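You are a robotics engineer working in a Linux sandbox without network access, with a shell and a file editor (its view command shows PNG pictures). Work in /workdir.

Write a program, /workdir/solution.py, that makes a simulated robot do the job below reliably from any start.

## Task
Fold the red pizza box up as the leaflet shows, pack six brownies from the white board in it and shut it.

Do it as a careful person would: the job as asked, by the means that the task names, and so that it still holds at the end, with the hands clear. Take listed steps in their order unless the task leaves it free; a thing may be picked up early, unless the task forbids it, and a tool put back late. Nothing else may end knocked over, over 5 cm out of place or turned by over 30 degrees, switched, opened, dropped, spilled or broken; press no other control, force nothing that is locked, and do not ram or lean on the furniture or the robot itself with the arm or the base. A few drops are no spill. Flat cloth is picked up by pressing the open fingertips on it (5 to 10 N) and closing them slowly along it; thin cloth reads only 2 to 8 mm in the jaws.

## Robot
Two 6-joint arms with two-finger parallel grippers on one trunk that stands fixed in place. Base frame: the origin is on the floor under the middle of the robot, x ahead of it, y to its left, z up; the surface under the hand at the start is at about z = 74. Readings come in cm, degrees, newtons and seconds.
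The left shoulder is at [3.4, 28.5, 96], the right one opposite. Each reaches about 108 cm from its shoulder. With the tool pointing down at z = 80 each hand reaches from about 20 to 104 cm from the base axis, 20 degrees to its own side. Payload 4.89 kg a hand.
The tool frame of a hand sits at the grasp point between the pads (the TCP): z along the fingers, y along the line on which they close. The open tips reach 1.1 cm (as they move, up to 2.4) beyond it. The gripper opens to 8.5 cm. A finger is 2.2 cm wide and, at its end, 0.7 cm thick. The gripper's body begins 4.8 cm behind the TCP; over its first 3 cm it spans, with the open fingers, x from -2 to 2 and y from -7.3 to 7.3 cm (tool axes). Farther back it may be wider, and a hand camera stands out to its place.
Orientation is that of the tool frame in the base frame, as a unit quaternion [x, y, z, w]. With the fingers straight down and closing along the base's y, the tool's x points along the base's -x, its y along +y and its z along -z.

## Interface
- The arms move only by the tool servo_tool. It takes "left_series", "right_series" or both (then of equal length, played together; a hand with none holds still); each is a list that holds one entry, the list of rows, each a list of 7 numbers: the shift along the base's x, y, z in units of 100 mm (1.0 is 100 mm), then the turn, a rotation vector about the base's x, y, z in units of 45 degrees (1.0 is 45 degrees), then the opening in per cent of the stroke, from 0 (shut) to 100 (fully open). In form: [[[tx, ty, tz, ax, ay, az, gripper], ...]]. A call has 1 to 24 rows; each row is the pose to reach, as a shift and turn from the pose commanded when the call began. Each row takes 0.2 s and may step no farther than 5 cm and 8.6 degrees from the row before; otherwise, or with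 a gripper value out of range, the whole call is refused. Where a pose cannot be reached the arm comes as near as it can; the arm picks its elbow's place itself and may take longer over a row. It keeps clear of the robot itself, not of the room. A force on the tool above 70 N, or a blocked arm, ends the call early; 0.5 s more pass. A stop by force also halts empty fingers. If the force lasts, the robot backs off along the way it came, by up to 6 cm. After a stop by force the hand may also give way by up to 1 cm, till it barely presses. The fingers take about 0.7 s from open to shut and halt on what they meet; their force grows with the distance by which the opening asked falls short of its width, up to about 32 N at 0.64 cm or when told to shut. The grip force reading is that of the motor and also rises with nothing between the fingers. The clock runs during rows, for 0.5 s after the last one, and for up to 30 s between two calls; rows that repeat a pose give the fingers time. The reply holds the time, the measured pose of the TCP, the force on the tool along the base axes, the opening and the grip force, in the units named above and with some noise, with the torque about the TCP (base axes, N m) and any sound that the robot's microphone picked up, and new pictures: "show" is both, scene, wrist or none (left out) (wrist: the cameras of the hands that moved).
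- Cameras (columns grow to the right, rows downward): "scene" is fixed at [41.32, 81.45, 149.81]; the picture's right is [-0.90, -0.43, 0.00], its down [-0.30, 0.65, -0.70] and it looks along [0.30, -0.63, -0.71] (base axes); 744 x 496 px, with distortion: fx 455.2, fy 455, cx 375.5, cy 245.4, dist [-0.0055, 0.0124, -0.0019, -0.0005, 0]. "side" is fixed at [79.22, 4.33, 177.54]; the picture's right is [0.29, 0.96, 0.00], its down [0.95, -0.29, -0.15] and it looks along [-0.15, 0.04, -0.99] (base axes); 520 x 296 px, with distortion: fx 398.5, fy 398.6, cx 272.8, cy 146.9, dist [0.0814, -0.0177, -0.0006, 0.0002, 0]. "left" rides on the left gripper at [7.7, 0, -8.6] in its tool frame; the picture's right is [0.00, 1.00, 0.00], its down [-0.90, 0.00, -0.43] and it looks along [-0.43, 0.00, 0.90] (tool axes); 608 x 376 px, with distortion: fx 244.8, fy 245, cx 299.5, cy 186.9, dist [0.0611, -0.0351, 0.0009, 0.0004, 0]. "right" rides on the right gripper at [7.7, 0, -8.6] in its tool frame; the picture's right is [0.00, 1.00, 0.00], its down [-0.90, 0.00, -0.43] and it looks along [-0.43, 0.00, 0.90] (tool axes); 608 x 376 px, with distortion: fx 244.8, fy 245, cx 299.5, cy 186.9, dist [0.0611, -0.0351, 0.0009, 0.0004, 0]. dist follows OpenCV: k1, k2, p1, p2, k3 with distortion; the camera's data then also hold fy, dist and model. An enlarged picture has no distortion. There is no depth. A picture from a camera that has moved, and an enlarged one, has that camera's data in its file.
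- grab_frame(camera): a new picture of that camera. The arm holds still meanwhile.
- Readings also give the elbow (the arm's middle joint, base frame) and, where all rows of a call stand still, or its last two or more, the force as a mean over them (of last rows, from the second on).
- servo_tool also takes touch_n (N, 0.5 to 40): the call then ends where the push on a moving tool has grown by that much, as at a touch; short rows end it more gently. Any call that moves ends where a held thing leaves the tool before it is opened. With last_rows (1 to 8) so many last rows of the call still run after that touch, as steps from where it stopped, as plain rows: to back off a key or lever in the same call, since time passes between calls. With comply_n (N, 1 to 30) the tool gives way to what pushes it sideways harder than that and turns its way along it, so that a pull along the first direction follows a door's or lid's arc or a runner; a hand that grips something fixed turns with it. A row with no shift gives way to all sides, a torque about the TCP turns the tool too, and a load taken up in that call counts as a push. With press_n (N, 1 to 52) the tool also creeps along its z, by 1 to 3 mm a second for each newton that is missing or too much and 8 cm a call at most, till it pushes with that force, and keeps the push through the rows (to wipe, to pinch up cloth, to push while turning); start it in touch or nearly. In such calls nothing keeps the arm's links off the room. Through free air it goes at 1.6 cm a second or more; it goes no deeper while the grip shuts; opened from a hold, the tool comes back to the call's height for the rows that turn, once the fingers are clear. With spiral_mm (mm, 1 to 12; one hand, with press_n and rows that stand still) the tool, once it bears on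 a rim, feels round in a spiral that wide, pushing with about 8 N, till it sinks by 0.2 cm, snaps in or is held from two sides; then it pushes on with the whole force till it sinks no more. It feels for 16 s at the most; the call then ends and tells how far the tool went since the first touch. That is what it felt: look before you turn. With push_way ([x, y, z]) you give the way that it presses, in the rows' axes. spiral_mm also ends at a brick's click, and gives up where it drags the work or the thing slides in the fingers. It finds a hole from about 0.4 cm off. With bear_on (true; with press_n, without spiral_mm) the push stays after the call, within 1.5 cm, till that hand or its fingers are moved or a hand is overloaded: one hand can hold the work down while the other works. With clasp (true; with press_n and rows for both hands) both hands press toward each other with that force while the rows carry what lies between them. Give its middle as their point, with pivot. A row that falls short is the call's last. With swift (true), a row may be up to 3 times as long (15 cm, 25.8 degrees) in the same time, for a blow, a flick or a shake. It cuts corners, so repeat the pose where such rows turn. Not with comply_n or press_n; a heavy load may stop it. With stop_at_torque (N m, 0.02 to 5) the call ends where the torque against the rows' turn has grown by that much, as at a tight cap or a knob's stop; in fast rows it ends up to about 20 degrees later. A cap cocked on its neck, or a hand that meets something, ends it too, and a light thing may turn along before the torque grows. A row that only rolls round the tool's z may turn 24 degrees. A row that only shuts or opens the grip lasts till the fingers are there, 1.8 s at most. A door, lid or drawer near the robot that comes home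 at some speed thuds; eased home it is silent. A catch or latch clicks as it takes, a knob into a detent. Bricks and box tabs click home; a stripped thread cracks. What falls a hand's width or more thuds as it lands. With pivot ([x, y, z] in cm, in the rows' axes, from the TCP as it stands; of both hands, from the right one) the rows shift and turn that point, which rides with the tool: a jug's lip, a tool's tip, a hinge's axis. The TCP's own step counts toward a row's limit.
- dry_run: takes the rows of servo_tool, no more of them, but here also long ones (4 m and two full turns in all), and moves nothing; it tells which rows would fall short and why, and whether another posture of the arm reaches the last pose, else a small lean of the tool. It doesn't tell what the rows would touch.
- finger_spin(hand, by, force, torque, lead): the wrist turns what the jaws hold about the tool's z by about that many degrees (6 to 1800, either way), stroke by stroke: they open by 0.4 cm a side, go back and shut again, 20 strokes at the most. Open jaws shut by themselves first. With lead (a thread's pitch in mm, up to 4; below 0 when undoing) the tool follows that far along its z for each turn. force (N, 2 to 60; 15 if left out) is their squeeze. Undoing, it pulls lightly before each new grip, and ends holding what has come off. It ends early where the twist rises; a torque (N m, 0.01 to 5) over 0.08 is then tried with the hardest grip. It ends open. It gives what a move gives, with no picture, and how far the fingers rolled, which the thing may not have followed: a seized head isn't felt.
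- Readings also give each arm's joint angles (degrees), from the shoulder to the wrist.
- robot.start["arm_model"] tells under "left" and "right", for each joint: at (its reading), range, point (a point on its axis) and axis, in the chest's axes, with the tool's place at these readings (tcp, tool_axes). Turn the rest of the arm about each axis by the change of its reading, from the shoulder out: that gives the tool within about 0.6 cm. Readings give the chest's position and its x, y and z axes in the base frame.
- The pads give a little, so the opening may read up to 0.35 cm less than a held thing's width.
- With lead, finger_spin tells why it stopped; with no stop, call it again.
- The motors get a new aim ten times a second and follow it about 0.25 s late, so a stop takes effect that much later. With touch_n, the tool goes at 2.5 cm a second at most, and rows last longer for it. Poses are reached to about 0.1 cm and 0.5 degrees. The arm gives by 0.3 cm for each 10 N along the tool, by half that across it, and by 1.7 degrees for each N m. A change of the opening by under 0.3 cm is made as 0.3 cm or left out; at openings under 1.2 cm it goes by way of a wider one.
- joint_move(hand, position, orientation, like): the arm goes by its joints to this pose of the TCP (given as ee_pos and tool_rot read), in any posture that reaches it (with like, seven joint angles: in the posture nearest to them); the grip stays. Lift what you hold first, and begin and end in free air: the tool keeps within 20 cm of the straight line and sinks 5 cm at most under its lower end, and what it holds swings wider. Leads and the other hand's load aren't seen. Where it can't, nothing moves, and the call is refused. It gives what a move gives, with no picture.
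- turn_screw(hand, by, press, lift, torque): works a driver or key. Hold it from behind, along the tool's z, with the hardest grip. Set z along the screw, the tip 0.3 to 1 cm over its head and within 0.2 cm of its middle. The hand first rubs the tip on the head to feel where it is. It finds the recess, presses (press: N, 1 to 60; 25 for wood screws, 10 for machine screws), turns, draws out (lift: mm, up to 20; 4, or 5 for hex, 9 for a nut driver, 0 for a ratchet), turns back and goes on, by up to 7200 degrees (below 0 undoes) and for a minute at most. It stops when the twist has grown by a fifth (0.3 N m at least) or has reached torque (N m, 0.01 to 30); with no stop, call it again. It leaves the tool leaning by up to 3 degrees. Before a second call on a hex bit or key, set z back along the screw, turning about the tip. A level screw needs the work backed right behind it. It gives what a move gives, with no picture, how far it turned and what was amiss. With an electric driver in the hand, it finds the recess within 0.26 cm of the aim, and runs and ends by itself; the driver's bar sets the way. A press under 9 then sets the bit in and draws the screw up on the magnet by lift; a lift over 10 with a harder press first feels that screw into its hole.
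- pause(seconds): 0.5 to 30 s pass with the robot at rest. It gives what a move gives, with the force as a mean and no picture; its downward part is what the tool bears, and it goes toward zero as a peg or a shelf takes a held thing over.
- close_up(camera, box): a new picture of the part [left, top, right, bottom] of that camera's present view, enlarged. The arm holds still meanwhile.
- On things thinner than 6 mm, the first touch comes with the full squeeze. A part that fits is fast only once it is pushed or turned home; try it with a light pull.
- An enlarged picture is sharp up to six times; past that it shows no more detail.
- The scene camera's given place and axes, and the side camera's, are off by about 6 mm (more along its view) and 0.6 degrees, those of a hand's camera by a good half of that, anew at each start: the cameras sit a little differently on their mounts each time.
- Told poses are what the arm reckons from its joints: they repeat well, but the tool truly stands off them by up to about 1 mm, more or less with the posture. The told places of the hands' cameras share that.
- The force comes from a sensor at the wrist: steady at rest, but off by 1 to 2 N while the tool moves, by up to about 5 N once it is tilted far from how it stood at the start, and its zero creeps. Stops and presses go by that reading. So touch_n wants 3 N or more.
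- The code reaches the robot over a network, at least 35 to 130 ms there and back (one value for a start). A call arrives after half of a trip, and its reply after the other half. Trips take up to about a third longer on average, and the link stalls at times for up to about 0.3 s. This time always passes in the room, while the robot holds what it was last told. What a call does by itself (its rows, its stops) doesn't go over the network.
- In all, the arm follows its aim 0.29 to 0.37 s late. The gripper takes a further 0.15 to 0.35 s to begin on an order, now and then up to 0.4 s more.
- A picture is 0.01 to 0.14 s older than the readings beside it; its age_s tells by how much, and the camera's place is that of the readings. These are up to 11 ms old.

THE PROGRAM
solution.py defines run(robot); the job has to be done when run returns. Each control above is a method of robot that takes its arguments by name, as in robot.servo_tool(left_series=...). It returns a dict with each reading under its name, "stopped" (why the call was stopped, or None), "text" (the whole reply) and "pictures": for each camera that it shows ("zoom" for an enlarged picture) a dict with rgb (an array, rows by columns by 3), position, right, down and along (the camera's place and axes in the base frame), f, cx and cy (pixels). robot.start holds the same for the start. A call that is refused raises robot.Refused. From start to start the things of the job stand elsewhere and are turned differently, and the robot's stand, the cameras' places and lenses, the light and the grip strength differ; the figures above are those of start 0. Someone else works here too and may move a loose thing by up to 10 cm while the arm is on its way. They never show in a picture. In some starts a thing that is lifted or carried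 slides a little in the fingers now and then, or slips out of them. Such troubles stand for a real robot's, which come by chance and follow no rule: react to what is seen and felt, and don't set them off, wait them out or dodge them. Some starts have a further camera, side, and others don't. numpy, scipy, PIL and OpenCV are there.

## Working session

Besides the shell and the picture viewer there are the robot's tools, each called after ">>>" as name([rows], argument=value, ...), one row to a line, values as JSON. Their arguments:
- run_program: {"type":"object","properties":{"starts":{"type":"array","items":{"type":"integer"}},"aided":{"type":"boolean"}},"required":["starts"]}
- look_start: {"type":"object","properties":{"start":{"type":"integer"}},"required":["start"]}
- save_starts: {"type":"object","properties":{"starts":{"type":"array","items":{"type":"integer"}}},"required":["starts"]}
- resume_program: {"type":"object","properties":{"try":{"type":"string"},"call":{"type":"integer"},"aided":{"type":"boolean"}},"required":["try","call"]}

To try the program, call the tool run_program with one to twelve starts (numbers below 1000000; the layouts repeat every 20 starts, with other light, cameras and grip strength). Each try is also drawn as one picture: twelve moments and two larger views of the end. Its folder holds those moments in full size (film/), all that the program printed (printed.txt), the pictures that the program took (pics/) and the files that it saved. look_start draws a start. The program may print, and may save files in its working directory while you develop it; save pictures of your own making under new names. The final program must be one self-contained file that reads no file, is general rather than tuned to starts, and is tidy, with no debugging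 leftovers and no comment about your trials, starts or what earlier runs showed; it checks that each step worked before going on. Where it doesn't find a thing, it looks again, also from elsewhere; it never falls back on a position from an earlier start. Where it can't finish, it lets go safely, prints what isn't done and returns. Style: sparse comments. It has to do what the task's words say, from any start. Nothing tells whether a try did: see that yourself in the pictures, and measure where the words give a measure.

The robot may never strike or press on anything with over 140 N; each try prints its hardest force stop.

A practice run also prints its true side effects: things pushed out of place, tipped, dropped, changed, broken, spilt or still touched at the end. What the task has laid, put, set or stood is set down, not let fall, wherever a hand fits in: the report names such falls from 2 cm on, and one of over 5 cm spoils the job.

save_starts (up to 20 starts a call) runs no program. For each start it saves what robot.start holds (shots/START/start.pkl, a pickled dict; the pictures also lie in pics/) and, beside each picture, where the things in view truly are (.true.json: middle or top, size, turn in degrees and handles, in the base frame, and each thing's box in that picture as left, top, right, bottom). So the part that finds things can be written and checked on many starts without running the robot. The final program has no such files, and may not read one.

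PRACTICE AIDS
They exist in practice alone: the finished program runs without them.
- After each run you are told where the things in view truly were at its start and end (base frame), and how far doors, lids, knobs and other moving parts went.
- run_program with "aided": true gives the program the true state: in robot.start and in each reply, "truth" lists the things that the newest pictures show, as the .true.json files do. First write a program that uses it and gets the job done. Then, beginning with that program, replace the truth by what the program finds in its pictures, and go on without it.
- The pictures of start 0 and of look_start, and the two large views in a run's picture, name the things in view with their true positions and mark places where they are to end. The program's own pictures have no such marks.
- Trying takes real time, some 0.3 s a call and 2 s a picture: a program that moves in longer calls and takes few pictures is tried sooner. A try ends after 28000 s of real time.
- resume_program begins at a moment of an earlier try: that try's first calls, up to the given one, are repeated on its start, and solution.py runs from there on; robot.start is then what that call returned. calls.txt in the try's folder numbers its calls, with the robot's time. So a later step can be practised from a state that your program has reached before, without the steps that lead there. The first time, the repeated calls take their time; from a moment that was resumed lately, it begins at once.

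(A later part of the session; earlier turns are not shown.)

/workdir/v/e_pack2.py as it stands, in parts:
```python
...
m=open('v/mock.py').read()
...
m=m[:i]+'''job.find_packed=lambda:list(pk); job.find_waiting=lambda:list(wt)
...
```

>>> run_program(starts=[112,113,114,115,116,117,118,119,124,125,129,131], aided=false)

```text
start 112: the program ran to its end; ended at 596 s after 350 calls; force stops 0; side effects: none; picture: runs/056_start112/film.png
truly, at the start (base frame, cm): red pizza box middle [58.8, 14.0, 74.1], turned -11.0 degrees; brownie middle [56.1, -23.2, 76.2], turned 79.0 degrees; red pizza box inside top [58.8, 14.2, 74.3], turned -11.0 degrees; brownie middle [64.8, -16.1, 76.2], turned 86.0 degrees; brownie middle [64.0, -24.0, 76.2], turned 89.0 degrees; brownie middle [56.9, -15.3, 76.2], turned 82.0 degrees; brownie middle [72.0, -24.8, 76.2], turned 80.0 degrees; brownie middle [72.8, -16.8, 76.2], turned 87.0 degrees; skinning box front clip middle [62.0, -35.1, 74.6], turned to 0.0 degrees (shut 0.0, open 90.0); skinning box lid middle [62.0, -42.5, 75.7], turned -180.0 degrees; red pizza box front wall middle [56.5, 1.6, 74.1], turned to -0.0 degrees (shut 90.0, open 0.0); skinning box right clip middle [51.7, -42.5, 74.6], turned to 0.0 degrees (shut 0.0, open 90.0); red pizza box wall top middle [56.0, -1.1, 74.1], turned to -0.0 degrees (shut 90.0, open 0.0); red pizza box inner wall middle [55.5, -3.7, 74.1], turned to 0.0 degrees (shut 90.0, open 0.0); red pizza box left front ear middle [44.6, 3.7, 74.1], turned to -0.0 degrees (shut 90.0, open 0.0); skinning box left clip middle [72.3, -42.5, 74.6], turned to 0.0 degrees (shut 0.0, open 90.0)
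truly, at the end (base frame, cm): red pizza box middle [57.4, 4.9, 74.1], turned -2.0 degrees; brownie middle [63.0, 8.9, 75.5], turned 88.0 degrees; red pizza box inside top [57.4, 5.1, 74.3], turned -2.0 degrees; brownie middle [52.3, 9.4, 75.5], turned 88.0 degrees; brownie middle [57.7, 9.2, 75.5], turned 87.0 degrees; brownie middle [62.9, 2.1, 75.5], turned 88.0 degrees; brownie middle [52.1, 2.5, 75.5], turned 87.0 degrees; brownie middle [57.5, 2.2, 75.5], turned 88.0 degrees; red pizza box lid middle [57.4, 5.4, 78.6], turned to 91.6 degrees (shut 90.0, open 0.0); red pizza box back wall middle [57.8, 15.0, 76.6], turned to 90.5 degrees (shut 90.0, open 0.0); red pizza box left back ear middle [50.8, 15.0, 76.6], turned to 90.4 degrees (shut 90.0, open 0.0); red pizza box left front ear middle [50.3, -4.7, 76.6], turned to 89.6 degrees (shut 90.0, open 0.0); red pizza box wall top middle [57.0, -4.9, 78.9], turned to 92.1 degrees (shut 90.0, open 0.0); red pizza box right back ear middle [64.8, 14.4, 76.6], turned to 91.4 degrees (shut 90.0, open 0.0); red pizza box left lid wing middle [48.2, 5.5, 76.7], turned to 87.8 degrees (shut 90.0, open 0.0); red pizza box front wall middle [57.0, -5.3, 76.6], turned to 89.4 degrees (shut 90.0, open 0.0)
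truly, parts that move: skinning box front clip turns from 0 (shut) to 90 (open) degrees: 0 at the start, 0 to 0 on the way, 0 at the end; red pizza box front wall turns from 90 (shut) to 0 (open) degrees: -0 at the start, -0.1 to 91.5 on the way, 89.4 at the end; skinning box right clip turns from 0 (shut) to 90 (open) degrees: 0 at the start, 0 to 0 on the way, 0 at the end; red pizza box wall top turns from 90 (shut) to 0 (open) degrees: -0 at the start, -0.8 to 94.2 on the way, 92.1 at the end; red pizza box inner wall turns from 90 (shut) to 0 (open) degrees: 0 at the start, 0 to 123.4 on the way, 87.1 at the end; red pizza box left front ear turns from 90 (shut) to 0 (open) degrees: -0 at the start, -0 to 138.7 on the way, 89.6 at the end; skinning box left clip turns from 0 (shut) to 90 (open) degrees: 0 at the start, 0 to 0 on the way, 0 at the end; red pizza box left side turns from 90 (shut) to 0 (open) degrees: 0 at the start, 0 to 132.3 on the way, 89.4 at the end
The box is folded, packed with six brownies and shut.

start 113: the program ran to its end; ended at 609 s after 363 calls; force stops 0; side effects: none; picture: runs/056_start113/film.png
truly, at the start (base frame, cm): red pizza box middle [52.8, 15.4, 74.2], turned -17.0 degrees; brownie middle [45.3, -19.2, 76.2], turned 75.0 degrees; red pizza box inside top [52.9, 15.5, 74.3], turned -17.0 degrees; brownie middle [59.2, -30.5, 76.2], turned 73.0 degrees; brownie middle [43.6, -27.0, 76.2], turned 72.0 degrees; brownie middle [51.4, -28.7, 76.2], turned 82.0 degrees; brownie middle [53.1, -20.9, 76.2], turned 79.0 degrees; brownie middle [60.9, -22.7, 76.2], turned 80.0 degrees; skinning box lid middle [52.0, -47.5, 75.7], turned -180.0 degrees; skinning box front clip middle [52.0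, -40.1, 74.6], turned to 0.0 degrees (shut 0.0, open 90.0); skinning box left clip middle [62.3, -47.5, 74.6], turned to 0.0 degrees (shut 0.0, open 90.0); skinning box back clip middle [52.0, -54.9, 74.6], turned to 0.0 degrees (shut 0.0, open 90.0); red pizza box right side middle [64.4, 11.9, 74.2], turned to -0.0 degrees (shut 90.0, open 0.0); skinning box right clip middle [41.7, -47.5, 74.6], turned to 0.0 degrees (shut 0.0, open 90.0); red pizza box front wall middle [49.2, 3.3, 74.2], turned to 0.0 degrees (shut 90.0, open 0.0); red pizza box back wall middle [56.4, 27.4, 74.2], turned to 0.2 degrees (shut 90.0, open 0.0)
truly, at the end (base frame, cm): red pizza box middle [47.4, 1.2, 74.1], turned -2.0 degrees; brownie middle [52.9, 5.1, 75.5], turned -1.0 degrees; red pizza box inside top [47.4, 1.3, 74.3], turned -2.0 degrees; brownie middle [42.2, 5.6, 75.5], turned 87.0 degrees; brownie middle [47.4, 5.3, 75.5], turned 88.0 degrees; brownie middle [52.9, -1.8, 75.5], turned 88.0 degrees; brownie middle [41.8, -1.3, 75.5], turned 88.0 degrees; brownie middle [47.2, -1.6, 75.5], turned 88.0 degrees; red pizza box left front ear middle [40.3, -8.4, 76.6], turned to 89.6 degrees (shut 90.0, open 0.0); red pizza box wall top middle [47.0, -8.7, 78.9], turned to 92.6 degrees (shut 90.0, open 0.0); red pizza box lid middle [47.4, 1.6, 78.6], turned to 91.6 degrees (shut 90.0, open 0.0); red pizza box left side middle [37.7, 1.5, 76.6], turned to 89.5 degrees (shut 90.0, open 0.0); red pizza box left lid wing middle [38.1, 1.7, 76.7], turned to 87.8 degrees (shut 90.0, open 0.0); red pizza box back wall middle [47.7, 11.3, 76.6], turned to 90.5 degrees (shut 90.0, open 0.0); red pizza box left back ear middle [40.7, 11.2, 76.6], turned to 90.2 degrees (shut 90.0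, open 0.0); red pizza box front wall middle [47.0, -9.0, 76.6], turned to 89.4 degrees (shut 90.0, open 0.0)
truly, parts that move: skinning box front clip turns from 0 (shut) to 90 (open) degrees: 0 at the start, 0 to 0 on the way, 0 at the end; skinning box left clip turns from 0 (shut) to 90 (open) degrees: 0 at the start, 0 to 0 on the way, 0 at the end; skinning box back clip turns from 0 (shut) to 90 (open) degrees: 0 at the start, 0 to 0 on the way, 0 at the end; red pizza box right side turns from 90 (shut) to 0 (open) degrees: -0 at the start, -0 to 130.1 on the way, 89.5 at the end; skinning box right clip turns from 0 (shut) to 90 (open) degrees: 0 at the start, 0 to 0 on the way, 0 at the end; red pizza box front wall turns from 90 (shut) to 0 (open) degrees: 0 at the start, 0 to 91.3 on the way, 89.4 at the end; red pizza box back wall turns from 90 (shut) to 0 (open) degrees: 0.2 at the start, -0.3 to 90.5 on the way, 90.5 at the end; red pizza box left back ear turns from 90 (shut) to 0 (open) degrees: 0 at the start, 0 to 158.6 on the way, 90.2 at the end
The box is folded, packed with six brownies and shut.

start 114: the program ran to its end; ended at 553 s after 346 calls; force stops 0; side effects: none; picture: runs/056_start114/film.png
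truly, at the start (base frame, cm): red pizza box middle [46.1, 23.0, 74.1], turned 10.0 degrees; brownie middle [42.5, -22.5, 76.2], turned -1.0 degrees; red pizza box inside top [46.1, 23.1, 74.3], turned 10.0 degrees; brownie middle [50.5, -22.1, 76.2], turned 6.0 degrees; brownie middle [41.7, -6.5, 76.2], turned -2.0 degrees; brownie middle [50.1, -14.1, 76.2], turned 5.0 degrees; brownie middle [42.1, -14.5, 76.2], turned 8.0 degrees; brownie middle [49.7, -6.1, 76.2], turned 1.0 degrees; leaflet middle [74.4, 18.4, 87.3], turned -90.0 degrees; skinning box left clip middle [57.3, -37.5, 74.6], turned to 0.0 degrees (shut 0.0, open 90.0); red pizza box right front ear middle [60.2, 12.5, 74.1], turned to -0.0 degrees (shut 90.0, open 0.0); tea towel middle [75.5, -22.1, 76.0], its own corners [[76.9, -36.7, 74.1], [81.7, -23.0, 74.1], [70.2, -10.9, 74.1], [70.5, -21.1, 76.4]], 21% lying open; red pizza box right side middle [58.0, 25.1, 74.1], turned to 0.0 degrees (shut 90.0, open 0.0); skinning box front clip middle [47.0, -30.1, 74.6], turned to 0.0 degrees (shut 0.0, open 90.0); skinning box lid middle [47.0, -37.5, 75.7], turned -180.0 degrees; red pizza box front wall middle [48.3, 10.6, 74.1], turned to -0.0 degrees (shut 90.0, open 0.0)
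truly, at the end (base frame, cm): red pizza box middle [46.5, 13.2, 74.1], turned -2.0 degrees; brownie middle [52.1, 17.3, 75.5], turned -2.0 degrees; red pizza box inside top [46.5, 13.4, 74.3], turned -2.0 degrees; brownie middle [41.2, 17.5, 75.5], turned -2.0 degrees; brownie middle [46.7, 17.4, 75.5], turned -2.0 degrees; brownie middle [51.9, 10.2, 75.5], turned -2.0 degrees; brownie middle [41.2, 10.7, 75.5], turned -2.0 degrees; brownie middle [46.5, 10.5, 75.5], turned -2.0 degrees; red pizza box lid middle [46.5, 13.7, 78.6], turned to 91.7 degrees (shut 90.0, open 0.0); white board middle [46.1, -14.3, 74.5], turned -177.0 degrees; red pizza box back wall middle [46.8, 23.4, 76.6], turned to 90.5 degrees (shut 90.0, open 0.0); red pizza box left back ear middle [39.8, 23.2, 76.6], turned to 90.8 degrees (shut 90.0, open 0.0); red pizza box left front ear middle [39.4, 3.6, 76.6], turned to 89.6 degrees (shut 90.0, open 0.0); red pizza box wall top middle [46.1, 3.4, 78.9], turned to 92.4 degrees (shut 90.0, open 0.0); red pizza box right back ear middle [53.7, 22.8, 76.6], turned to 90.1 degrees (shut 90.0, open 0.0); red pizza box left lid wing middle [37.2, 13.7, 76.7], turned to 87.8 degrees (shut 90.0, open 0.0)
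truly, parts that move: skinning box left clip turns from 0 (shut) to 90 (open) degrees: 0 at the start, 0 to 0 on the way, 0 at the end; red pizza box right front ear turns from 90 (shut) to 0 (open) degrees: -0 at the start, -0 to 135.3 on the way, 89.6 at the end; red pizza box right side turns from 90 (shut) to 0 (open) degrees: 0 at the start, 0 to 130.6 on the way, 89.4 at the end; skinning box front clip turns from 0 (shut) to 90 (open) degrees: 0 at the start, 0 to 0 on the way, 0 at the end; red pizza box front wall turns from 90 (shut) to 0 (open) degrees: -0 at the start, -0.1 to 90.6 on the way, 89.4 at the end; second window handle turns from 0 (shut) to 90 (open) degrees: 0 at the start, 0 to 0 on the way, 0 at the end; red pizza box back wall turns from 90 (shut) to 0 (open) degrees: -0 at the start, -0.3 to 90.5 on the way, 90.5 at the end; red pizza box left side turns from 90 (shut) to 0 (open) degrees: 0 at the start, 0 to 132.6 on the way, 89.4 at the end
The box is folded, packed with six brownies and shut.

start 115: the program ran to its end; ended at 801 s after 531 calls; force stops 0; side effects: none; picture: runs/056_start115/film.png
truly, at the start (base frame, cm): red pizza box middle [56.1, 23.9, 74.1], turned 14.0 degrees; brownie middle [53.0, -9.0, 76.2], turned 92.0 degrees; red pizza box inside top [56.1, 24.1, 74.3], turned 14.0 degrees; brownie middle [53.6, -17.0, 76.2], turned 89.0 degrees; brownie middle [61.6, -16.4, 76.2], turned 99.0 degrees; brownie middle [69.0, -7.8, 76.2], turned 97.0 degrees; brownie middle [61.0, -8.4, 76.2], turned 96.0 degrees; brownie middle [69.6, -15.8, 76.2], turned 90.0 degrees; skinning box left clip middle [67.3, -37.5, 74.6], turned to 0.0 degrees (shut 0.0, open 90.0); red pizza box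 right side middle [67.8, 26.8, 74.1], turned to 0.0 degrees (shut 90.0, open 0.0); skinning box lid middle [57.0, -37.5, 75.7], turned -180.0 degrees; skinning box front clip middle [57.0, -30.1, 74.6], turned to 0.0 degrees (shut 0.0, open 90.0); red pizza box back wall middle [53.1, 36.1, 74.1], turned to -0.0 degrees (shut 90.0, open 0.0); red pizza box right back ear middle [64.8, 39.0, 74.1], turned to 0.0 degrees (shut 90.0, open 0.0); skinning box back clip middle [57.0, -44.8, 74.6], turned to 0.0 degrees (shut 0.0, open 90.0); tea towel middle [85.5, -22.1, 76.0], its own corners [[86.9, -36.7, 74.1], [91.7, -23.0, 74.1], [80.2, -10.9, 74.1], [80.5, -21.1, 76.4]], 21% lying open
truly, at the end (base frame, cm): red pizza box middle [52.5, 11.9, 74.1], turned -2.0 degrees; brownie middle [58.1, 16.0, 75.5], turned 89.0 degrees; red pizza box inside top [52.5, 12.1, 74.3], turned -2.0 degrees; brownie middle [47.2, 16.4, 75.5], turned 88.0 degrees; brownie middle [52.7, 16.3, 75.5], turned 88.0 degrees; brownie middle [57.8, 9.1, 75.5], turned 88.0 degrees; brownie middle [47.0, 9.3, 75.5], turned 88.0 degrees; brownie middle [52.5, 9.2, 75.5], turned -2.0 degrees; red pizza box lid middle [52.5, 12.4, 78.6], turned to 91.6 degrees (shut 90.0, open 0.0); red pizza box back wall middle [52.7, 22.1, 76.6], turned to 90.5 degrees (shut 90.0, open 0.0); red pizza box left back ear middle [45.8, 21.9, 76.6], turned to 90.5 degrees (shut 90.0, open 0.0); red pizza box left front ear middle [45.5, 2.3, 76.6], turned to 89.6 degrees (shut 90.0, open 0.0); red pizza box wall top middle [52.2, 2.1, 78.9], turned to 92.0 degrees (shut 90.0, open 0.0); red pizza box right back ear middle [59.7, 21.5, 76.6], turned to 90.9 degrees (shut 90.0, open 0.0); red pizza box left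 lid wing middle [43.2, 12.4, 76.7], turned to 87.8 degrees (shut 90.0, open 0.0); red pizza box left side middle [42.8, 12.2, 76.6], turned to 89.4 degrees (shut 90.0, open 0.0)
truly, parts that move: skinning box left clip turns from 0 (shut) to 90 (open) degrees: 0 at the start, 0 to 0 on the way, 0 at the end; red pizza box right side turns from 90 (shut) to 0 (open) degrees: 0 at the start, 0 to 130.9 on the way, 89.4 at the end; skinning box front clip turns from 0 (shut) to 90 (open) degrees: 0 at the start, 0 to 0 on the way, 0 at the end; red pizza box back wall turns from 90 (shut) to 0 (open) degrees: -0 at the start, -0.3 to 90.5 on the way, 90.5 at the end; red pizza box right back ear turns from 90 (shut) to 0 (open) degrees: 0 at the start, 0 to 159.7 on the way, 90.9 at the end; skinning box back clip turns from 0 (shut) to 90 (open) degrees: 0 at the start, 0 to 0 on the way, 0 at the end; red pizza box front wall turns from 90 (shut) to 0 (open) degrees: -0 at the start, -0 to 92.3 on the way, 89.4 at the end; red pizza box left back ear turns from 90 (shut) to 0 (open) degrees: 0 at the start, 0 to 159 on the way, 90.5 at the end
brownie: something is in the way
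brownie: it slipped from the fingers
The box is folded, packed with six brownies and shut.

start 116: the program ran to its end; ended at 559 s after 347 calls; force stops 0; side effects: none; picture: runs/056_start116/film.png
truly, at the start (base frame, cm): red pizza box middle [48.5, 17.1, 74.1], turned 7.0 degrees; brownie middle [39.7, -11.2, 76.2], turned 80.0 degrees; red pizza box inside top [48.5, 17.3, 74.3], turned 7.0 degrees; brownie middle [38.6, -19.2, 76.2], turned 77.0 degrees; brownie middle [54.4, -21.4, 76.2], turned 78.0 degrees; brownie middle [46.5, -20.3, 76.2], turned 87.0 degrees; brownie middle [47.6, -12.3, 76.2], turned 84.0 degrees; brownie middle [55.5, -13.4, 76.2], turned 85.0 degrees; leaflet middle [75.8, 20.2, 87.3], turned -91.0 degrees; red pizza box right side middle [60.5, 18.7, 74.1], turned to 0.0 degrees (shut 90.0, open 0.0); red pizza box right back ear middle [58.9, 31.1, 74.1], turned to 0.0 degrees (shut 90.0, open 0.0); red pizza box right front ear middle [62.1, 6.1, 74.1], turned to -0.0 degrees (shut 90.0, open 0.0); red pizza box back wall middle [46.9, 29.6, 74.1], turned to -0.0 degrees (shut 90.0, open 0.0); leaflet middle [77.4, -62.0, 87.3], turned -90.0 degrees; skinning box left clip middle [57.3, -37.5, 74.6], turned to 0.0 degrees (shut 0.0, open 90.0); red pizza box front wall middle [50.2, 4.7, 74.1], turned to -0.0 degrees (shut 90.0, open 0.0)
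truly, at the end (base frame, cm): red pizza box middle [47.2, 8.7, 74.1], turned -1.0 degrees; brownie middle [52.5, 13.0, 75.5], turned 89.0 degrees; red pizza box inside top [47.2, 8.8, 74.3], turned -1.0 degrees; brownie middle [41.8, 13.2, 75.5], turned 89.0 degrees; brownie middle [47.3, 13.1, 75.5], turned 89.0 degrees; brownie middle [52.4, 6.0, 75.5], turned 89.0 degrees; brownie middle [41.7, 6.1, 75.5], turned 89.0 degrees; brownie middle [47.1, 6.1, 75.5], turned 89.0 degrees; red pizza box lid middle [47.2, 9.1, 78.6], turned to 91.6 degrees (shut 90.0, open 0.0); white board middle [47.1, -16.3, 74.5], turned -98.0 degrees; red pizza box back wall middle [47.3, 18.8, 76.6], turned to 90.5 degrees (shut 90.0, open 0.0); red pizza box left back ear middle [40.3, 18.6, 76.6], turned to 90.1 degrees (shut 90.0, open 0.0); red pizza box left front ear middle [40.3, -1.1, 76.6], turned to 89.6 degrees (shut 90.0, open 0.0); red pizza box wall top middle [47.1, -1.2, 78.9], turned to 92.5 degrees (shut 90.0, open 0.0); red pizza box right back ear middle [54.3, 18.3, 76.6], turned to 92.6 degrees (shut 90.0, open 0.0); red pizza box left lid wing middle [37.9, 9.0, 76.7], turned to 87.8 degrees (shut 90.0, open 0.0)
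truly, parts that move: red pizza box right side turns from 90 (shut) to 0 (open) degrees: 0 at the start, 0 to 130.1 on the way, 89.5 at the end; red pizza box right back ear turns from 90 (shut) to 0 (open) degrees: 0 at the start, 0 to 162.7 on the way, 92.6 at the end; red pizza box right front ear turns from 90 (shut) to 0 (open) degrees: -0 at the start, -0 to 138.2 on the way, 89.6 at the end; red pizza box back wall turns from 90 (shut) to 0 (open) degrees: -0 at the start, -0.3 to 90.5 on the way, 90.5 at the end; skinning box left clip turns from 0 (shut) to 90 (open) degrees: 0 at the start, 0 to 0 on the way, 0 at the end; red pizza box front wall turns from 90 (shut) to 0 (open) degrees: -0 at the start, -0.1 to 91.5 on the way, 89.4 at the end; red pizza box left back ear turns from 90 (shut) to 0 (open) degrees: 0 at the start, 0 to 155.8 on the way, 90.1 at the end; skinning box front clip turns from 0 (shut) to 90 (open) degrees: 0 at the start, 0 to 0 on the way, 0 at the end
The box is folded, packed with six brownies and shut.

start 117: the program ran to its end; ended at 581 s after 347 calls; force stops 0; side effects: none; picture: runs/056_start117/film.png
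truly, at the start (base frame, cm): red pizza box middle [56.9, 21.5, 74.1], turned -10.0 degrees; brownie middle [54.7, -13.7, 76.2], turned 4.0 degrees; red pizza box inside top [57.0, 21.7, 74.3], turned -10.0 degrees; brownie middle [46.4, -6.1, 76.2], turned -3.0 degrees; brownie middle [55.0, -21.7, 76.2], turned 5.0 degrees; brownie middle [47.0, -22.0, 76.2], turned -2.0 degrees; brownie middle [46.7, -14.0, 76.2], turned 7.0 degrees; brownie middle [54.4, -5.7, 76.2], turned 0.0 degrees; leaflet middle [85.3, 18.3, 87.3], turned -95.0 degrees; red pizza box right back ear middle [70.9, 31.8, 74.1], turned to 0.0 degrees (shut 90.0, open 0.0); red pizza box right side middle [68.8, 19.4, 74.1], turned to 0.0 degrees (shut 90.0, open 0.0); red pizza box back wall middle [59.1, 33.9, 74.1], turned to -0.0 degrees (shut 90.0, open 0.0); skinning box front clip middle [57.0, -30.1, 74.6], turned to 0.0 degrees (shut 0.0, open 90.0); skinning box left clip middle [67.3, -37.5, 74.6], turned to 0.0 degrees (shut 0.0, open 90.0); skinning box lid middle [57.0, -37.5, 75.7], turned -180.0 degrees; red pizza box right lid wing middle [72.1, 44.2, 74.1], turned to 0.0 degrees (shut 90.0, open 0.0)
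truly, at the end (base frame, cm): red pizza box middle [52.0, 13.4, 74.1], turned -2.0 degrees; brownie middle [57.5, 17.5, 75.5], turned -1.0 degrees; red pizza box inside top [52.1, 13.5, 74.3], turned -2.0 degrees; brownie middle [46.7, 17.8, 75.5], turned -2.0 degrees; brownie middle [52.1, 17.5, 75.5], turned -1.0 degrees; brownie middle [57.5, 10.5, 75.5], turned -2.0 degrees; brownie middle [46.6, 10.9, 75.5], turned -2.0 degrees; brownie middle [51.9, 10.7, 75.5], turned -2.0 degrees; white board middle [50.7, -13.9, 74.5], turned -178.0 degrees; red pizza box lid middle [52.1, 13.8, 78.6], turned to 91.6 degrees (shut 90.0, open 0.0); red pizza box back wall middle [52.4, 23.5, 76.6], turned to 90.5 degrees (shut 90.0, open 0.0); red pizza box left back ear middle [45.4, 23.4, 76.6], turned to 90.3 degrees (shut 90.0, open 0.0); red pizza box left front ear middle [45.0, 3.8, 76.6], turned to 89.6 degrees (shut 90.0, open 0.0); red pizza box wall top middle [51.7, 3.5, 78.9], turned to 91.1 degrees (shut 90.0, open 0.0); red pizza box right back ear middle [59.3, 22.9, 76.6], turned to 90.9 degrees (shut 90.0, open 0.0); red pizza box left lid wing middle [42.8, 13.9, 76.7], turned to 87.8 degrees (shut 90.0, open 0.0)
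truly, parts that move: red pizza box right back ear turns from 90 (shut) to 0 (open) degrees: 0 at the start, 0 to 159.5 on the way, 90.9 at the end; red pizza box right side turns from 90 (shut) to 0 (open) degrees: 0 at the start, 0 to 131.1 on the way, 89.3 at the end; red pizza box back wall turns from 90 (shut) to 0 (open) degrees: -0 at the start, -0.2 to 90.5 on the way, 90.5 at the end; skinning box front clip turns from 0 (shut) to 90 (open) degrees: 0 at the start, 0 to 0 on the way, 0 at the end; skinning box left clip turns from 0 (shut) to 90 (open) degrees: 0 at the start, 0 to 0 on the way, 0 at the end; red pizza box right lid wing turns from 90 (shut) to 0 (open) degrees: 0 at the start, 0 to 110.8 on the way, 87.8 at the end; skinning box back clip turns from 0 (shut) to 90 (open) degrees: 0 at the start, 0 to 0 on the way, 0 at the end; red pizza box left side turns from 90 (shut) to 0 (open) degrees: 0 at the start, 0 to 131.3 on the way, 89.4 at the end
The box is folded, packed with six brownies and shut.

start 118: the program ran to its end; ended at 595 s after 365 calls; force stops 1, the hardest at 73 N; side effects: none; picture: runs/056_start118/film.png
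truly, at the start (base frame, cm): red pizza box middle [48.3, 31.7, 74.1], turned -7.0 degrees; brownie middle [46.2, -1.1, 76.2], turned -178.0 degrees; red pizza box inside top [48.3, 31.9, 74.3], turned -7.0 degrees; brownie middle [47.9, -17.0, 76.2], turned -179.0 degrees; brownie middle [47.1, -9.1, 76.2], turned -169.0 degrees; brownie middle [39.1, -9.9, 76.2], turned -172.0 degrees; brownie middle [38.3, -2.0, 76.2], turned -171.0 degrees; brownie middle [40.0, -17.9, 76.2], turned -176.0 degrees; skinning box left clip middle [57.3, -32.5, 74.6], turned to 0.0 degrees (shut 0.0, open 90.0); tea towel middle [75.5, -17.1, 76.0], its own corners [[76.9, -31.7, 74.1], [81.7, -18.0, 74.1], [70.2, -5.9, 74.1], [70.5, -16.1, 76.4]], 21% lying open; leaflet middle [74.7, 23.6, 87.3], turned -90.0 degrees; skinning box front clip middle [47.0, -25.1, 74.6], turned to 0.0 degrees (shut 0.0, open 90.0); red pizza box right side middle [60.3, 30.3, 74.1], turned to 0.0 degrees (shut 90.0, open 0.0); skinning box lid middle [47.0, -32.5, 75.7], turned -180.0 degrees; red pizza box right front ear middle [58.8, 17.7, 74.1], turned to -0.0 degrees (shut 90.0, open 0.0); skinning box back clip middle [47.0, -39.9, 74.6], turned to 0.0 degrees (shut 0.0, open 90.0)
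truly, at the end (base frame, cm): red pizza box middle [46.4, 19.1, 74.1], turned -1.0 degrees; brownie middle [51.9, 23.3, 75.5], turned 179.0 degrees; red pizza box inside top [46.4, 19.2, 74.3], turned -1.0 degrees; brownie middle [41.2, 23.5, 75.5], turned 179.0 degrees; brownie middle [46.7, 23.5, 75.5], turned 179.0 degrees; brownie middle [51.8, 16.3, 75.5], turned 179.0 degrees; brownie middle [41.1, 16.5, 75.5], turned 179.0 degrees; brownie middle [46.5, 16.5, 75.5], turned 179.0 degrees; white board middle [43.1, -9.5, 74.5], turned 6.0 degrees; red pizza box lid middle [46.4, 19.5, 78.6], turned to 91.6 degrees (shut 90.0, open 0.0); red pizza box back wall middle [46.6, 29.2, 76.6], turned to 90.5 degrees (shut 90.0, open 0.0); red pizza box left back ear middle [39.6, 28.9, 76.6], turned to 91.0 degrees (shut 90.0, open 0.0); red pizza box left front ear middle [39.5, 9.3, 76.6], turned to 89.6 degrees (shut 90.0, open 0.0); red pizza box wall top middle [46.3, 9.2, 78.9], turned to 92.4 degrees (shut 90.0, open 0.0); red pizza box right back ear middle [53.5, 28.8, 76.6], turned to 90.1 degrees (shut 90.0, open 0.0); red pizza box left lid wing middle [37.1, 19.4, 76.7], turned to 87.8 degrees (shut 90.0, open 0.0)
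truly, parts that move: skinning box left clip turns from 0 (shut) to 90 (open) degrees: 0 at the start, 0 to 0 on the way, 0 at the end; skinning box front clip turns from 0 (shut) to 90 (open) degrees: 0 at the start, 0 to 0 on the way, 0 at the end; red pizza box right side turns from 90 (shut) to 0 (open) degrees: 0 at the start, 0 to 131.2 on the way, 89.4 at the end; red pizza box right front ear turns from 90 (shut) to 0 (open) degrees: -0 at the start, -0 to 137.6 on the way, 89.6 at the end; skinning box back clip turns from 0 (shut) to 90 (open) degrees: 0 at the start, 0 to 0 on the way, 0 at the end; red pizza box front wall turns from 90 (shut) to 0 (open) degrees: -0 at the start, -0.1 to 93.1 on the way, 89.4 at the end; red pizza box right back ear turns from 90 (shut) to 0 (open) degrees: 0 at the start, 0 to 158.5 on the way, 90.1 at the end; red pizza box left side turns from 90 (shut) to 0 (open) degrees: 0 at the start, 0 to 131.8 on the way, 89.4 at the end
inner wall: stopped in row 7 (left hand): the force on the tool passed its limit at 73 N (the readings are from after the stop); the commanded pose is now the measured one
The box is folded, packed with six brownies and shut.

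start 119: the program ran to its end; ended at 575 s after 348 calls; force stops 0; side effects: none; picture: runs/056_start119/film.png
truly, at the start (base frame, cm): red pizza box middle [63.1, 19.7, 74.1], turned -5.0 degrees; brownie middle [56.5, -18.9, 76.2], turned 98.0 degrees; red pizza box inside top [63.1, 19.9, 74.3], turned -5.0 degrees; brownie middle [70.3, -7.5, 76.2], turned 106.0 degrees; brownie middle [54.7, -11.1, 76.2], turned 101.0 degrees; brownie middle [62.5, -9.3, 76.2], turned 105.0 degrees; brownie middle [64.3, -17.1, 76.2], turned 108.0 degrees; brownie middle [72.1, -15.3, 76.2], turned 99.0 degrees; red pizza box back wall middle [64.2, 32.2, 74.1], turned to -0.0 degrees (shut 90.0, open 0.0); skinning box front clip middle [62.0, -30.1, 74.6], turned to 0.0 degrees (shut 0.0, open 90.0); red pizza box right side middle [75.1, 18.7, 74.1], turned to 0.0 degrees (shut 90.0, open 0.0); red pizza box right back ear middle [76.2, 31.2, 74.1], turned to 0.0 degrees (shut 90.0, open 0.0); skinning box lid middle [62.0, -37.5, 75.7], turned -180.0 degrees; leaflet middle [90.3, 18.9, 87.3], turned -90.0 degrees; white board middle [63.4, -13.2, 74.5], turned -77.0 degrees; skinning box left clip middle [72.3, -37.5, 74.6], turned to 0.0 degrees (shut 0.0, open 90.0)
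truly, at the end (base frame, cm): red pizza box middle [57.7, 12.5, 74.1], turned -1.0 degrees; brownie middle [63.3, 16.6, 75.5], turned 88.0 degrees; red pizza box inside top [57.7, 12.6, 74.3], turned -1.0 degrees; brownie middle [52.5, 16.9, 75.5], turned 89.0 degrees; brownie middle [57.9, 16.8, 75.5], turned 88.0 degrees; brownie middle [63.2, 9.7, 75.5], turned 89.0 degrees; brownie middle [52.3, 10.0, 75.5], turned 88.0 degrees; brownie middle [57.7, 9.9, 75.5], turned 89.0 degrees; red pizza box lid middle [57.7, 12.9, 78.6], turned to 91.6 degrees (shut 90.0, open 0.0); red pizza box back wall middle [58.0, 22.6, 76.6], turned to 90.5 degrees (shut 90.0, open 0.0); red pizza box left back ear middle [51.0, 22.4, 76.6], turned to 90.5 degrees (shut 90.0, open 0.0); red pizza box left front ear middle [50.7, 2.8, 76.6], turned to 89.6 degrees (shut 90.0, open 0.0); red pizza box wall top middle [57.5, 2.6, 78.9], turned to 92.5 degrees (shut 90.0, open 0.0); red pizza box left lid wing middle [48.5, 12.9, 76.7], turned to 87.8 degrees (shut 90.0, open 0.0); red pizza box front wall middle [57.5, 2.3, 76.6], turned to 89.4 degrees (shut 90.0, open 0.0); red pizza box left side middle [48.1, 12.7, 76.6], turned to 89.5 degrees (shut 90.0, open 0.0)
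truly, parts that move: red pizza box back wall turns from 90 (shut) to 0 (open) degrees: -0 at the start, -0.3 to 90.5 on the way, 90.5 at the end; skinning box front clip turns from 0 (shut) to 90 (open) degrees: 0 at the start, 0 to 0 on the way, 0 at the end; red pizza box right side turns from 90 (shut) to 0 (open) degrees: 0 at the start, 0 to 129.8 on the way, 89.4 at the end; red pizza box right back ear turns from 90 (shut) to 0 (open) degrees: 0 at the start, 0 to 159.5 on the way, 90.7 at the end; skinning box left clip turns from 0 (shut) to 90 (open) degrees: 0 at the start, 0 to 0 on the way, 0 at the end; red pizza box left back ear turns from 90 (shut) to 0 (open) degrees: 0 at the start, 0 to 159 on the way, 90.5 at the end; red pizza box left side turns from 90 (shut) to 0 (open) degrees: 0 at the start, 0 to 132.2 on the way, 89.5 at the end; red pizza box left lid wing turns from 90 (shut) to 0 (open) degrees: 0 at the start, 0 to 111 on the way, 87.8 at the end
The box is folded, packed with six brownies and shut.

start 124: the program ran to its end; ended at 581 s after 356 calls; force stops 0; side effects: none; picture: runs/056_start124/film.png
truly, at the start (base frame, cm): red pizza box middle [68.5, 15.8, 74.1], turned 7.0 degrees; brownie middle [71.5, -24.5, 76.2], turned 87.0 degrees; red pizza box inside top [68.5, 15.9, 74.3], turned 7.0 degrees; brownie middle [64.7, -15.4, 76.2], turned 80.0 degrees; brownie middle [63.5, -23.3, 76.2], turned 77.0 degrees; brownie middle [80.6, -17.7, 76.2], turned 85.0 degrees; brownie middle [72.6, -16.6, 76.2], turned 84.0 degrees; brownie middle [79.4, -25.7, 76.2], turned 78.0 degrees; skinning box front clip middle [67.0, -35.1, 74.6], turned to 0.0 degrees (shut 0.0, open 90.0); red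 pizza box left side middle [56.6, 14.2, 74.1], turned to 0.0 degrees (shut 90.0, open 0.0); skinning box lid middle [67.0, -42.5, 75.7], turned -180.0 degrees; skinning box right clip middle [56.7, -42.5, 74.6], turned to 0.0 degrees (shut 0.0, open 90.0); red pizza box left front ear middle [58.2, 1.6, 74.1], turned to -0.0 degrees (shut 90.0, open 0.0); red pizza box left back ear middle [55.0, 26.6, 74.1], turned to 0.0 degrees (shut 90.0, open 0.0); white board middle [72.0, -20.5, 74.5], turned -98.0 degrees; skinning box left clip middle [77.3, -42.5, 74.6], turned to 0.0 degrees (shut 0.0, open 90.0)
truly, at the end (base frame, cm): red pizza box middle [62.4, 4.5, 74.1], turned -3.0 degrees; brownie middle [68.2, 8.4, 75.5], turned 87.0 degrees; red pizza box inside top [62.4, 4.6, 74.3], turned -3.0 degrees; brownie middle [57.4, 9.2, 75.5], turned 87.0 degrees; brownie middle [62.8, 8.7, 75.5], turned 87.0 degrees; brownie middle [67.8, 1.5, 75.5], turned 86.0 degrees; brownie middle [57.1, 2.0, 75.5], turned 87.0 degrees; brownie middle [62.4, 1.8, 75.5], turned 87.0 degrees; red pizza box lid middle [62.4, 4.9, 78.6], turned to 91.6 degrees (shut 90.0, open 0.0); red pizza box back wall middle [62.9, 14.6, 76.6], turned to 90.5 degrees (shut 90.0, open 0.0); red pizza box left back ear middle [55.9, 14.6, 76.6], turned to 90.7 degrees (shut 90.0, open 0.0); red pizza box left front ear middle [55.2, -5.0, 76.6], turned to 89.6 degrees (shut 90.0, open 0.0); red pizza box wall top middle [61.9, -5.4, 78.9], turned to 92.5 degrees (shut 90.0, open 0.0); red pizza box right back ear middle [69.9, 13.9, 76.6], turned to 91.2 degrees (shut 90.0, open 0.0); red pizza box left lid wing middle [53.2, 5.1, 76.7], turned to 87.8 degrees (shut 90.0, open 0.0); red pizza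 box front wall middle [61.9, -5.7, 76.6], turned to 89.4 degrees (shut 90.0, open 0.0)
truly, parts that move: skinning box front clip turns from 0 (shut) to 90 (open) degrees: 0 at the start, 0 to 0 on the way, 0 at the end; red pizza box left side turns from 90 (shut) to 0 (open) degrees: 0 at the start, 0 to 131.9 on the way, 89.4 at the end; skinning box right clip turns from 0 (shut) to 90 (open) degrees: 0 at the start, 0 to 0 on the way, 0 at the end; red pizza box left front ear turns from 90 (shut) to 0 (open) degrees: -0 at the start, -0 to 138 on the way, 89.6 at the end; red pizza box left back ear turns from 90 (shut) to 0 (open) degrees: 0 at the start, 0 to 159.4 on the way, 90.7 at the end; skinning box left clip turns from 0 (shut) to 90 (open) degrees: 0 at the start, 0 to 0 on the way, 0 at the end; red pizza box left lid wing turns from 90 (shut) to 0 (open) degrees: 0 at the start, 0 to 112.7 on the way, 87.8 at the end; red pizza box back wall turns from 90 (shut) to 0 (open) degrees: -0 at the start, -0.3 to 90.5 on the way, 90.5 at the end
near wing: the edge slipped off the finger
The box is folded, packed with six brownies and shut.

start 125: the program ran to its end; ended at 556 s after 333 calls; force stops 0; side effects: none; picture: runs/056_start125/film.png
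truly, at the start (base frame, cm): red pizza box middle [61.2, 13.7, 74.1], turned 0.0 degrees; brownie middle [68.6, -29.0, 76.2], turned -106.0 degrees; red pizza box inside top [61.2, 13.8, 74.3], turned 0.0 degrees; brownie middle [61.0, -26.5, 76.2], turned -105.0 degrees; brownie middle [76.2, -31.4, 76.2], turned -110.0 degrees; brownie middle [78.6, -23.8, 76.2], turned -113.0 degrees; brownie middle [71.0, -21.3, 76.2], turned -103.0 degrees; brownie middle [63.4, -18.9, 76.2], turned -112.0 degrees; skinning box right clip middle [56.7, -47.5, 74.6], turned to 0.0 degrees (shut 0.0, open 90.0); red pizza box left side middle [49.1, 13.7, 74.1], turned to -0.0 degrees (shut 90.0, open 0.0); skinning box front clip middle [67.0, -40.1, 74.6], turned to 0.0 degrees (shut 0.0, open 90.0); red pizza box left front ear middle [49.1, 0.9, 74.1], turned to -0.0 degrees (shut 90.0, open 0.0); red pizza box front wall middle [61.2, 1.1, 74.1], turned to -0.0 degrees (shut 90.0, open 0.0); skinning box lid middle [67.0, -47.5, 75.7], turned -180.0 degrees; red pizza box wall top middle [61.2, -1.6, 74.1], turned to -0.0 degrees (shut 90.0, open 0.0); red pizza box left back ear middle [49.1, 26.2, 74.1], turned to 0.0 degrees (shut 90.0, open 0.0)
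truly, at the end (base frame, cm): red pizza box middle [62.4, 1.9, 74.1], turned -2.0 degrees; brownie middle [68.0, 5.9, 75.5], turned -92.0 degrees; red pizza box inside top [62.4, 2.0, 74.3], turned -2.0 degrees; brownie middle [57.3, 6.3, 75.5], turned -92.0 degrees; brownie middle [62.6, 6.1, 75.5], turned -92.0 degrees; brownie middle [67.8, -1.1, 75.5], turned -92.0 degrees; brownie middle [57.0, -0.7, 75.5], turned -91.0 degrees; brownie middle [62.3, -0.9, 75.5], turned -92.0 degrees; red pizza box lid middle [62.4, 2.3, 78.6], turned to 91.6 degrees (shut 90.0, open 0.0); red pizza box back wall middle [62.7, 12.0, 76.6], turned to 90.5 degrees (shut 90.0, open 0.0); red pizza box left back ear middle [55.8, 11.9, 76.6], turned to 90.8 degrees (shut 90.0, open 0.0); red pizza box left front ear middle [55.3, -7.7, 76.6], turned to 89.6 degrees (shut 90.0, open 0.0); red pizza box wall top middle [62.0, -8.0, 78.9], turned to 92.3 degrees (shut 90.0, open 0.0); red pizza box right back ear middle [69.7, 11.4, 76.6], turned to 91.2 degrees (shut 90.0, open 0.0); red pizza box left lid wing middle [53.1, 2.4, 76.7], turned to 87.8 degrees (shut 90.0, open 0.0); red pizza box front wall middle [62.0, -8.3, 76.6], turned to 89.4 degrees (shut 90.0, open 0.0)
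truly, parts that move: skinning box right clip turns from 0 (shut) to 90 (open) degrees: 0 at the start, 0 to 0 on the way, 0 at the end; red pizza box left side turns from 90 (shut) to 0 (open) degrees: -0 at the start, -0.1 to 131.4 on the way, 89.4 at the end; skinning box front clip turns from 0 (shut) to 90 (open) degrees: 0 at the start, 0 to 0 on the way, 0 at the end; red pizza box left front ear turns from 90 (shut) to 0 (open) degrees: -0 at the start, -0 to 136.8 on the way, 89.6 at the end; red pizza box front wall turns from 90 (shut) to 0 (open) degrees: -0 at the start, -0 to 91.6 on the way, 89.4 at the end; red pizza box wall top turns from 90 (shut) to 0 (open) degrees: -0 at the start, -0.5 to 94.3 on the way, 92.3 at the end; red pizza box left back ear turns from 90 (shut) to 0 (open) degrees: 0 at the start, 0 to 159.6 on the way, 90.8 at the end; red pizza box back wall turns from 90 (shut) to 0 (open) degrees: -0 at the start, -0.2 to 90.5 on the way, 90.5 at the end
The box is folded, packed with six brownies and shut.

start 129: the program ran to its end; ended at 573 s after 348 calls; force stops 0; side effects: none; picture: runs/056_start129/film.png
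truly, at the start (base frame, cm): red pizza box middle [50.7, 15.6, 74.1], turned -11.0 degrees; brownie middle [56.4, -17.0, 76.2], turned 83.0 degrees; red pizza box inside top [50.8, 15.8, 74.3], turned -11.0 degrees; brownie middle [64.3, -18.3, 76.2], turned 84.0 degrees; brownie middle [47.2, -23.5, 76.2], turned 76.0 degrees; brownie middle [48.6, -15.7, 76.2], turned 79.0 degrees; brownie middle [63.0, -26.2, 76.2], turned 77.0 degrees; brownie middle [55.1, -24.9, 76.2], turned 86.0 degrees; leaflet middle [80.3, 14.8, 87.3], turned -88.0 degrees; skinning box front clip middle [52.0, -35.1, 74.6], turned to 0.0 degrees (shut 0.0, open 90.0); white board middle [55.8, -20.9, 74.5], turned -99.0 degrees; skinning box lid middle [52.0, -42.5, 75.7], turned -180.0 degrees; skinning box left clip middle [62.3, -42.5, 74.6], turned to 0.0 degrees (shut 0.0, open 90.0); red pizza box right side middle [62.6, 13.3, 74.1], turned to 0.0 degrees (shut 90.0, open 0.0); red pizza box right back ear middle [64.9, 25.6, 74.1], turned to 0.0 degrees (shut 90.0, open 0.0); skinning box right clip middle [41.7, -42.5, 74.6], turned to 0.0 degrees (shut 0.0, open 90.0)
truly, at the end (base frame, cm): red pizza box middle [47.5, 4.3, 74.1], turned -2.0 degrees; brownie middle [53.1, 8.4, 75.5], turned 88.0 degrees; red pizza box inside top [47.5, 4.5, 74.3], turned -2.0 degrees; brownie middle [42.3, 8.6, 75.5], turned 88.0 degrees; brownie middle [47.7, 8.3, 75.5], turned 88.0 degrees; brownie middle [53.0, 1.3, 75.5], turned 88.0 degrees; brownie middle [42.2, 1.7, 75.5], turned 88.0 degrees; brownie middle [47.4, 1.6, 75.5], turned 88.0 degrees; red pizza box lid middle [47.5, 4.8, 78.6], turned to 91.6 degrees (shut 90.0, open 0.0); red pizza box back wall middle [47.8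, 14.4, 76.6], turned to 90.5 degrees (shut 90.0, open 0.0); red pizza box left back ear middle [40.8, 14.3, 76.6], turned to 90.4 degrees (shut 90.0, open 0.0); red pizza box left front ear middle [40.4, -5.3, 76.6], turned to 89.6 degrees (shut 90.0, open 0.0); red pizza box wall top middle [47.2, -5.5, 78.9], turned to 92.5 degrees (shut 90.0, open 0.0); red pizza box right back ear middle [54.8, 13.9, 76.6], turned to 90.5 degrees (shut 90.0, open 0.0); red pizza box left lid wing middle [38.2, 4.8, 76.7], turned to 87.8 degrees (shut 90.0, open 0.0); red pizza box front wall middle [47.2, -5.9, 76.6], turned to 89.4 degrees (shut 90.0, open 0.0)
truly, parts that move: skinning box front clip turns from 0 (shut) to 90 (open) degrees: 0 at the start, 0 to 0 on the way, 0 at the end; skinning box left clip turns from 0 (shut) to 90 (open) degrees: 0 at the start, 0 to 0 on the way, 0 at the end; red pizza box right side turns from 90 (shut) to 0 (open) degrees: 0 at the start, 0 to 130 on the way, 89.5 at the end; red pizza box right back ear turns from 90 (shut) to 0 (open) degrees: 0 at the start, 0 to 158.9 on the way, 90.5 at the end; skinning box right clip turns from 0 (shut) to 90 (open) degrees: 0 at the start, 0 to 0 on the way, 0 at the end; red pizza box back wall turns from 90 (shut) to 0 (open) degrees: -0 at the start, -0.2 to 90.5 on the way, 90.5 at the end; red pizza box left back ear turns from 90 (shut) to 0 (open) degrees: 0 at the start, 0 to 158.9 on the way, 90.4 at the end; red pizza box left side turns from 90 (shut) to 0 (open) degrees: 0 at the start, 0 to 132.2 on the way, 89.4 at the end
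The box is folded, packed with six brownies and shut.

start 131: the program ran to its end; ended at 588 s after 351 calls; force stops 0; side effects: none; picture: runs/056_start131/film.png
truly, at the start (base frame, cm): red pizza box middle [62.8, 26.2, 74.1], turned -5.0 degrees; brownie middle [57.7, -6.6, 76.2], turned 88.0 degrees; red pizza box inside top [62.8, 26.3, 74.3], turned -5.0 degrees; brownie middle [57.7, -14.6, 76.2], turned 85.0 degrees; brownie middle [65.7, -6.5, 76.2], turned 93.0 degrees; brownie middle [65.7, -14.5, 76.2], turned 96.0 degrees; brownie middle [73.7, -14.4, 76.2], turned 86.0 degrees; brownie middle [73.7, -6.4, 76.2], turned 94.0 degrees; red pizza box left side middle [50.8, 27.1, 74.1], turned to 0.0 degrees (shut 90.0, open 0.0); red pizza box back wall middle [63.8, 38.7, 74.1], turned to -0.0 degrees (shut 90.0, open 0.0); red pizza box front wall middle [61.8, 13.6, 74.1], turned to -0.0 degrees (shut 90.0, open 0.0); red pizza box left back ear middle [51.8, 39.6, 74.1], turned to 0.0 degrees (shut 90.0, open 0.0); red pizza box right side middle [74.8, 25.2, 74.1], turned to 0.0 degrees (shut 90.0, open 0.0); white board middle [65.7, -10.5, 74.5], turned -90.0 degrees; red pizza box left front ear middle [49.8, 14.4, 74.1], turned to -0.0 degrees (shut 90.0, open 0.0); red pizza box wall top middle [61.6, 10.9, 74.1], turned to -0.0 degrees (shut 90.0, open 0.0)
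truly, at the end (base frame, cm): red pizza box middle [62.6, 13.2, 74.1], turned -2.0 degrees; brownie middle [68.3, 17.4, 75.5], turned 88.0 degrees; red pizza box inside top [62.6, 13.4, 74.3], turned -2.0 degrees; brownie middle [57.5, 17.7, 75.5], turned 88.0 degrees; brownie middle [62.8, 17.6, 75.5], turned 89.0 degrees; brownie middle [67.9, 10.4, 75.5], turned 88.0 degrees; brownie middle [57.2, 10.8, 75.5], turned 88.0 degrees; brownie middle [62.5, 10.6, 75.5], turned 88.0 degrees; red pizza box lid middle [62.6, 13.6, 78.6], turned to 91.6 degrees (shut 90.0, open 0.0); red pizza box back wall middle [63.0, 23.3, 76.6], turned to 90.5 degrees (shut 90.0, open 0.0); red pizza box left back ear middle [56.0, 23.2, 76.6], turned to 91.2 degrees (shut 90.0, open 0.0); red pizza box left front ear middle [55.5, 3.6, 76.6], turned to 89.6 degrees (shut 90.0, open 0.0); red pizza box wall top middle [62.2, 3.3, 78.9], turned to 92.5 degrees (shut 90.0, open 0.0); white board middle [65.7, -10.5, 74.5], turned -90.0 degrees; red pizza box right back ear middle [70.0, 22.7, 76.6], turned to 91.1 degrees (shut 90.0, open 0.0); red pizza box left lid wing middle [53.4, 13.8, 76.7], turned to 87.8 degrees (shut 90.0, open 0.0)
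truly, parts that move: red pizza box left side turns from 90 (shut) to 0 (open) degrees: 0 at the start, 0 to 132.7 on the way, 89.5 at the end; red pizza box back wall turns from 90 (shut) to 0 (open) degrees: -0 at the start, -0.2 to 90.5 on the way, 90.5 at the end; red pizza box front wall turns from 90 (shut) to 0 (open) degrees: -0 at the start, -0.1 to 92.3 on the way, 89.4 at the end; red pizza box left back ear turns from 90 (shut) to 0 (open) degrees: 0 at the start, 0 to 160.5 on the way, 91.2 at the end; red pizza box right side turns from 90 (shut) to 0 (open) degrees: 0 at the start, 0 to 130.6 on the way, 89.5 at the end; red pizza box left front ear turns from 90 (shut) to 0 (open) degrees: -0 at the start, -0 to 137.6 on the way, 89.6 at the end; red pizza box wall top turns from 90 (shut) to 0 (open) degrees: -0 at the start, -2 to 94.6 on the way, 92.5 at the end; skinning box right clip turns from 0 (shut) to 90 (open) degrees: 0 at the start, 0 to 0 on the way, 0 at the end
The box is folded, packed with six brownies and shut.
```

```bash
cd /workdir && python3 - <<'E'
import glob,cv2,numpy as np
ims=[]
for d in sorted(glob.glob('runs/056_start*')):
    f=sorted(glob.glob(d+'/pics/*_left.png'))[-1]
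    im=cv2.resize(cv2.imread(f),None,fx=.55,fy=.55,interpolation=cv2.INTER_AREA)
    cv2.putText(im,d[-3:],(4,16),0,.55,(0,255,255),2); ims.append(im)
cv2.imwrite('/tmp/m.png',np.vstack([np.hstack(ims[i:i+4]) for i in range(0,12,4)]))
E
ls runs/056_start115/pics/*_right.png | sed 's/.*\///; s/_right.png//' | tr '\n' ' '
```

```text
000 004 008 011 014 101 106 112 118 129 137 163 237 238 240 242 244 250 252 254 256 260 262 264 266 272 274 276 278 282 284 286 288 294 296 298 300 304 306 308 310 316 318 320 322 326 328 330 332 338 340 342 344 348 350 352 354 360 362 364 366 373 375 378 380 385 387 389 391 395 397 399 401 407 409 413 415 417 419 424 426 428 431 435 437 439 441 446 448 450 452 463 465 467 469 474 476 478 480 485 487 489 491 496 498 500 502 513 515 517 519 524 526 528 530 541 543 545 547 552 554 556 558 562 564 
```

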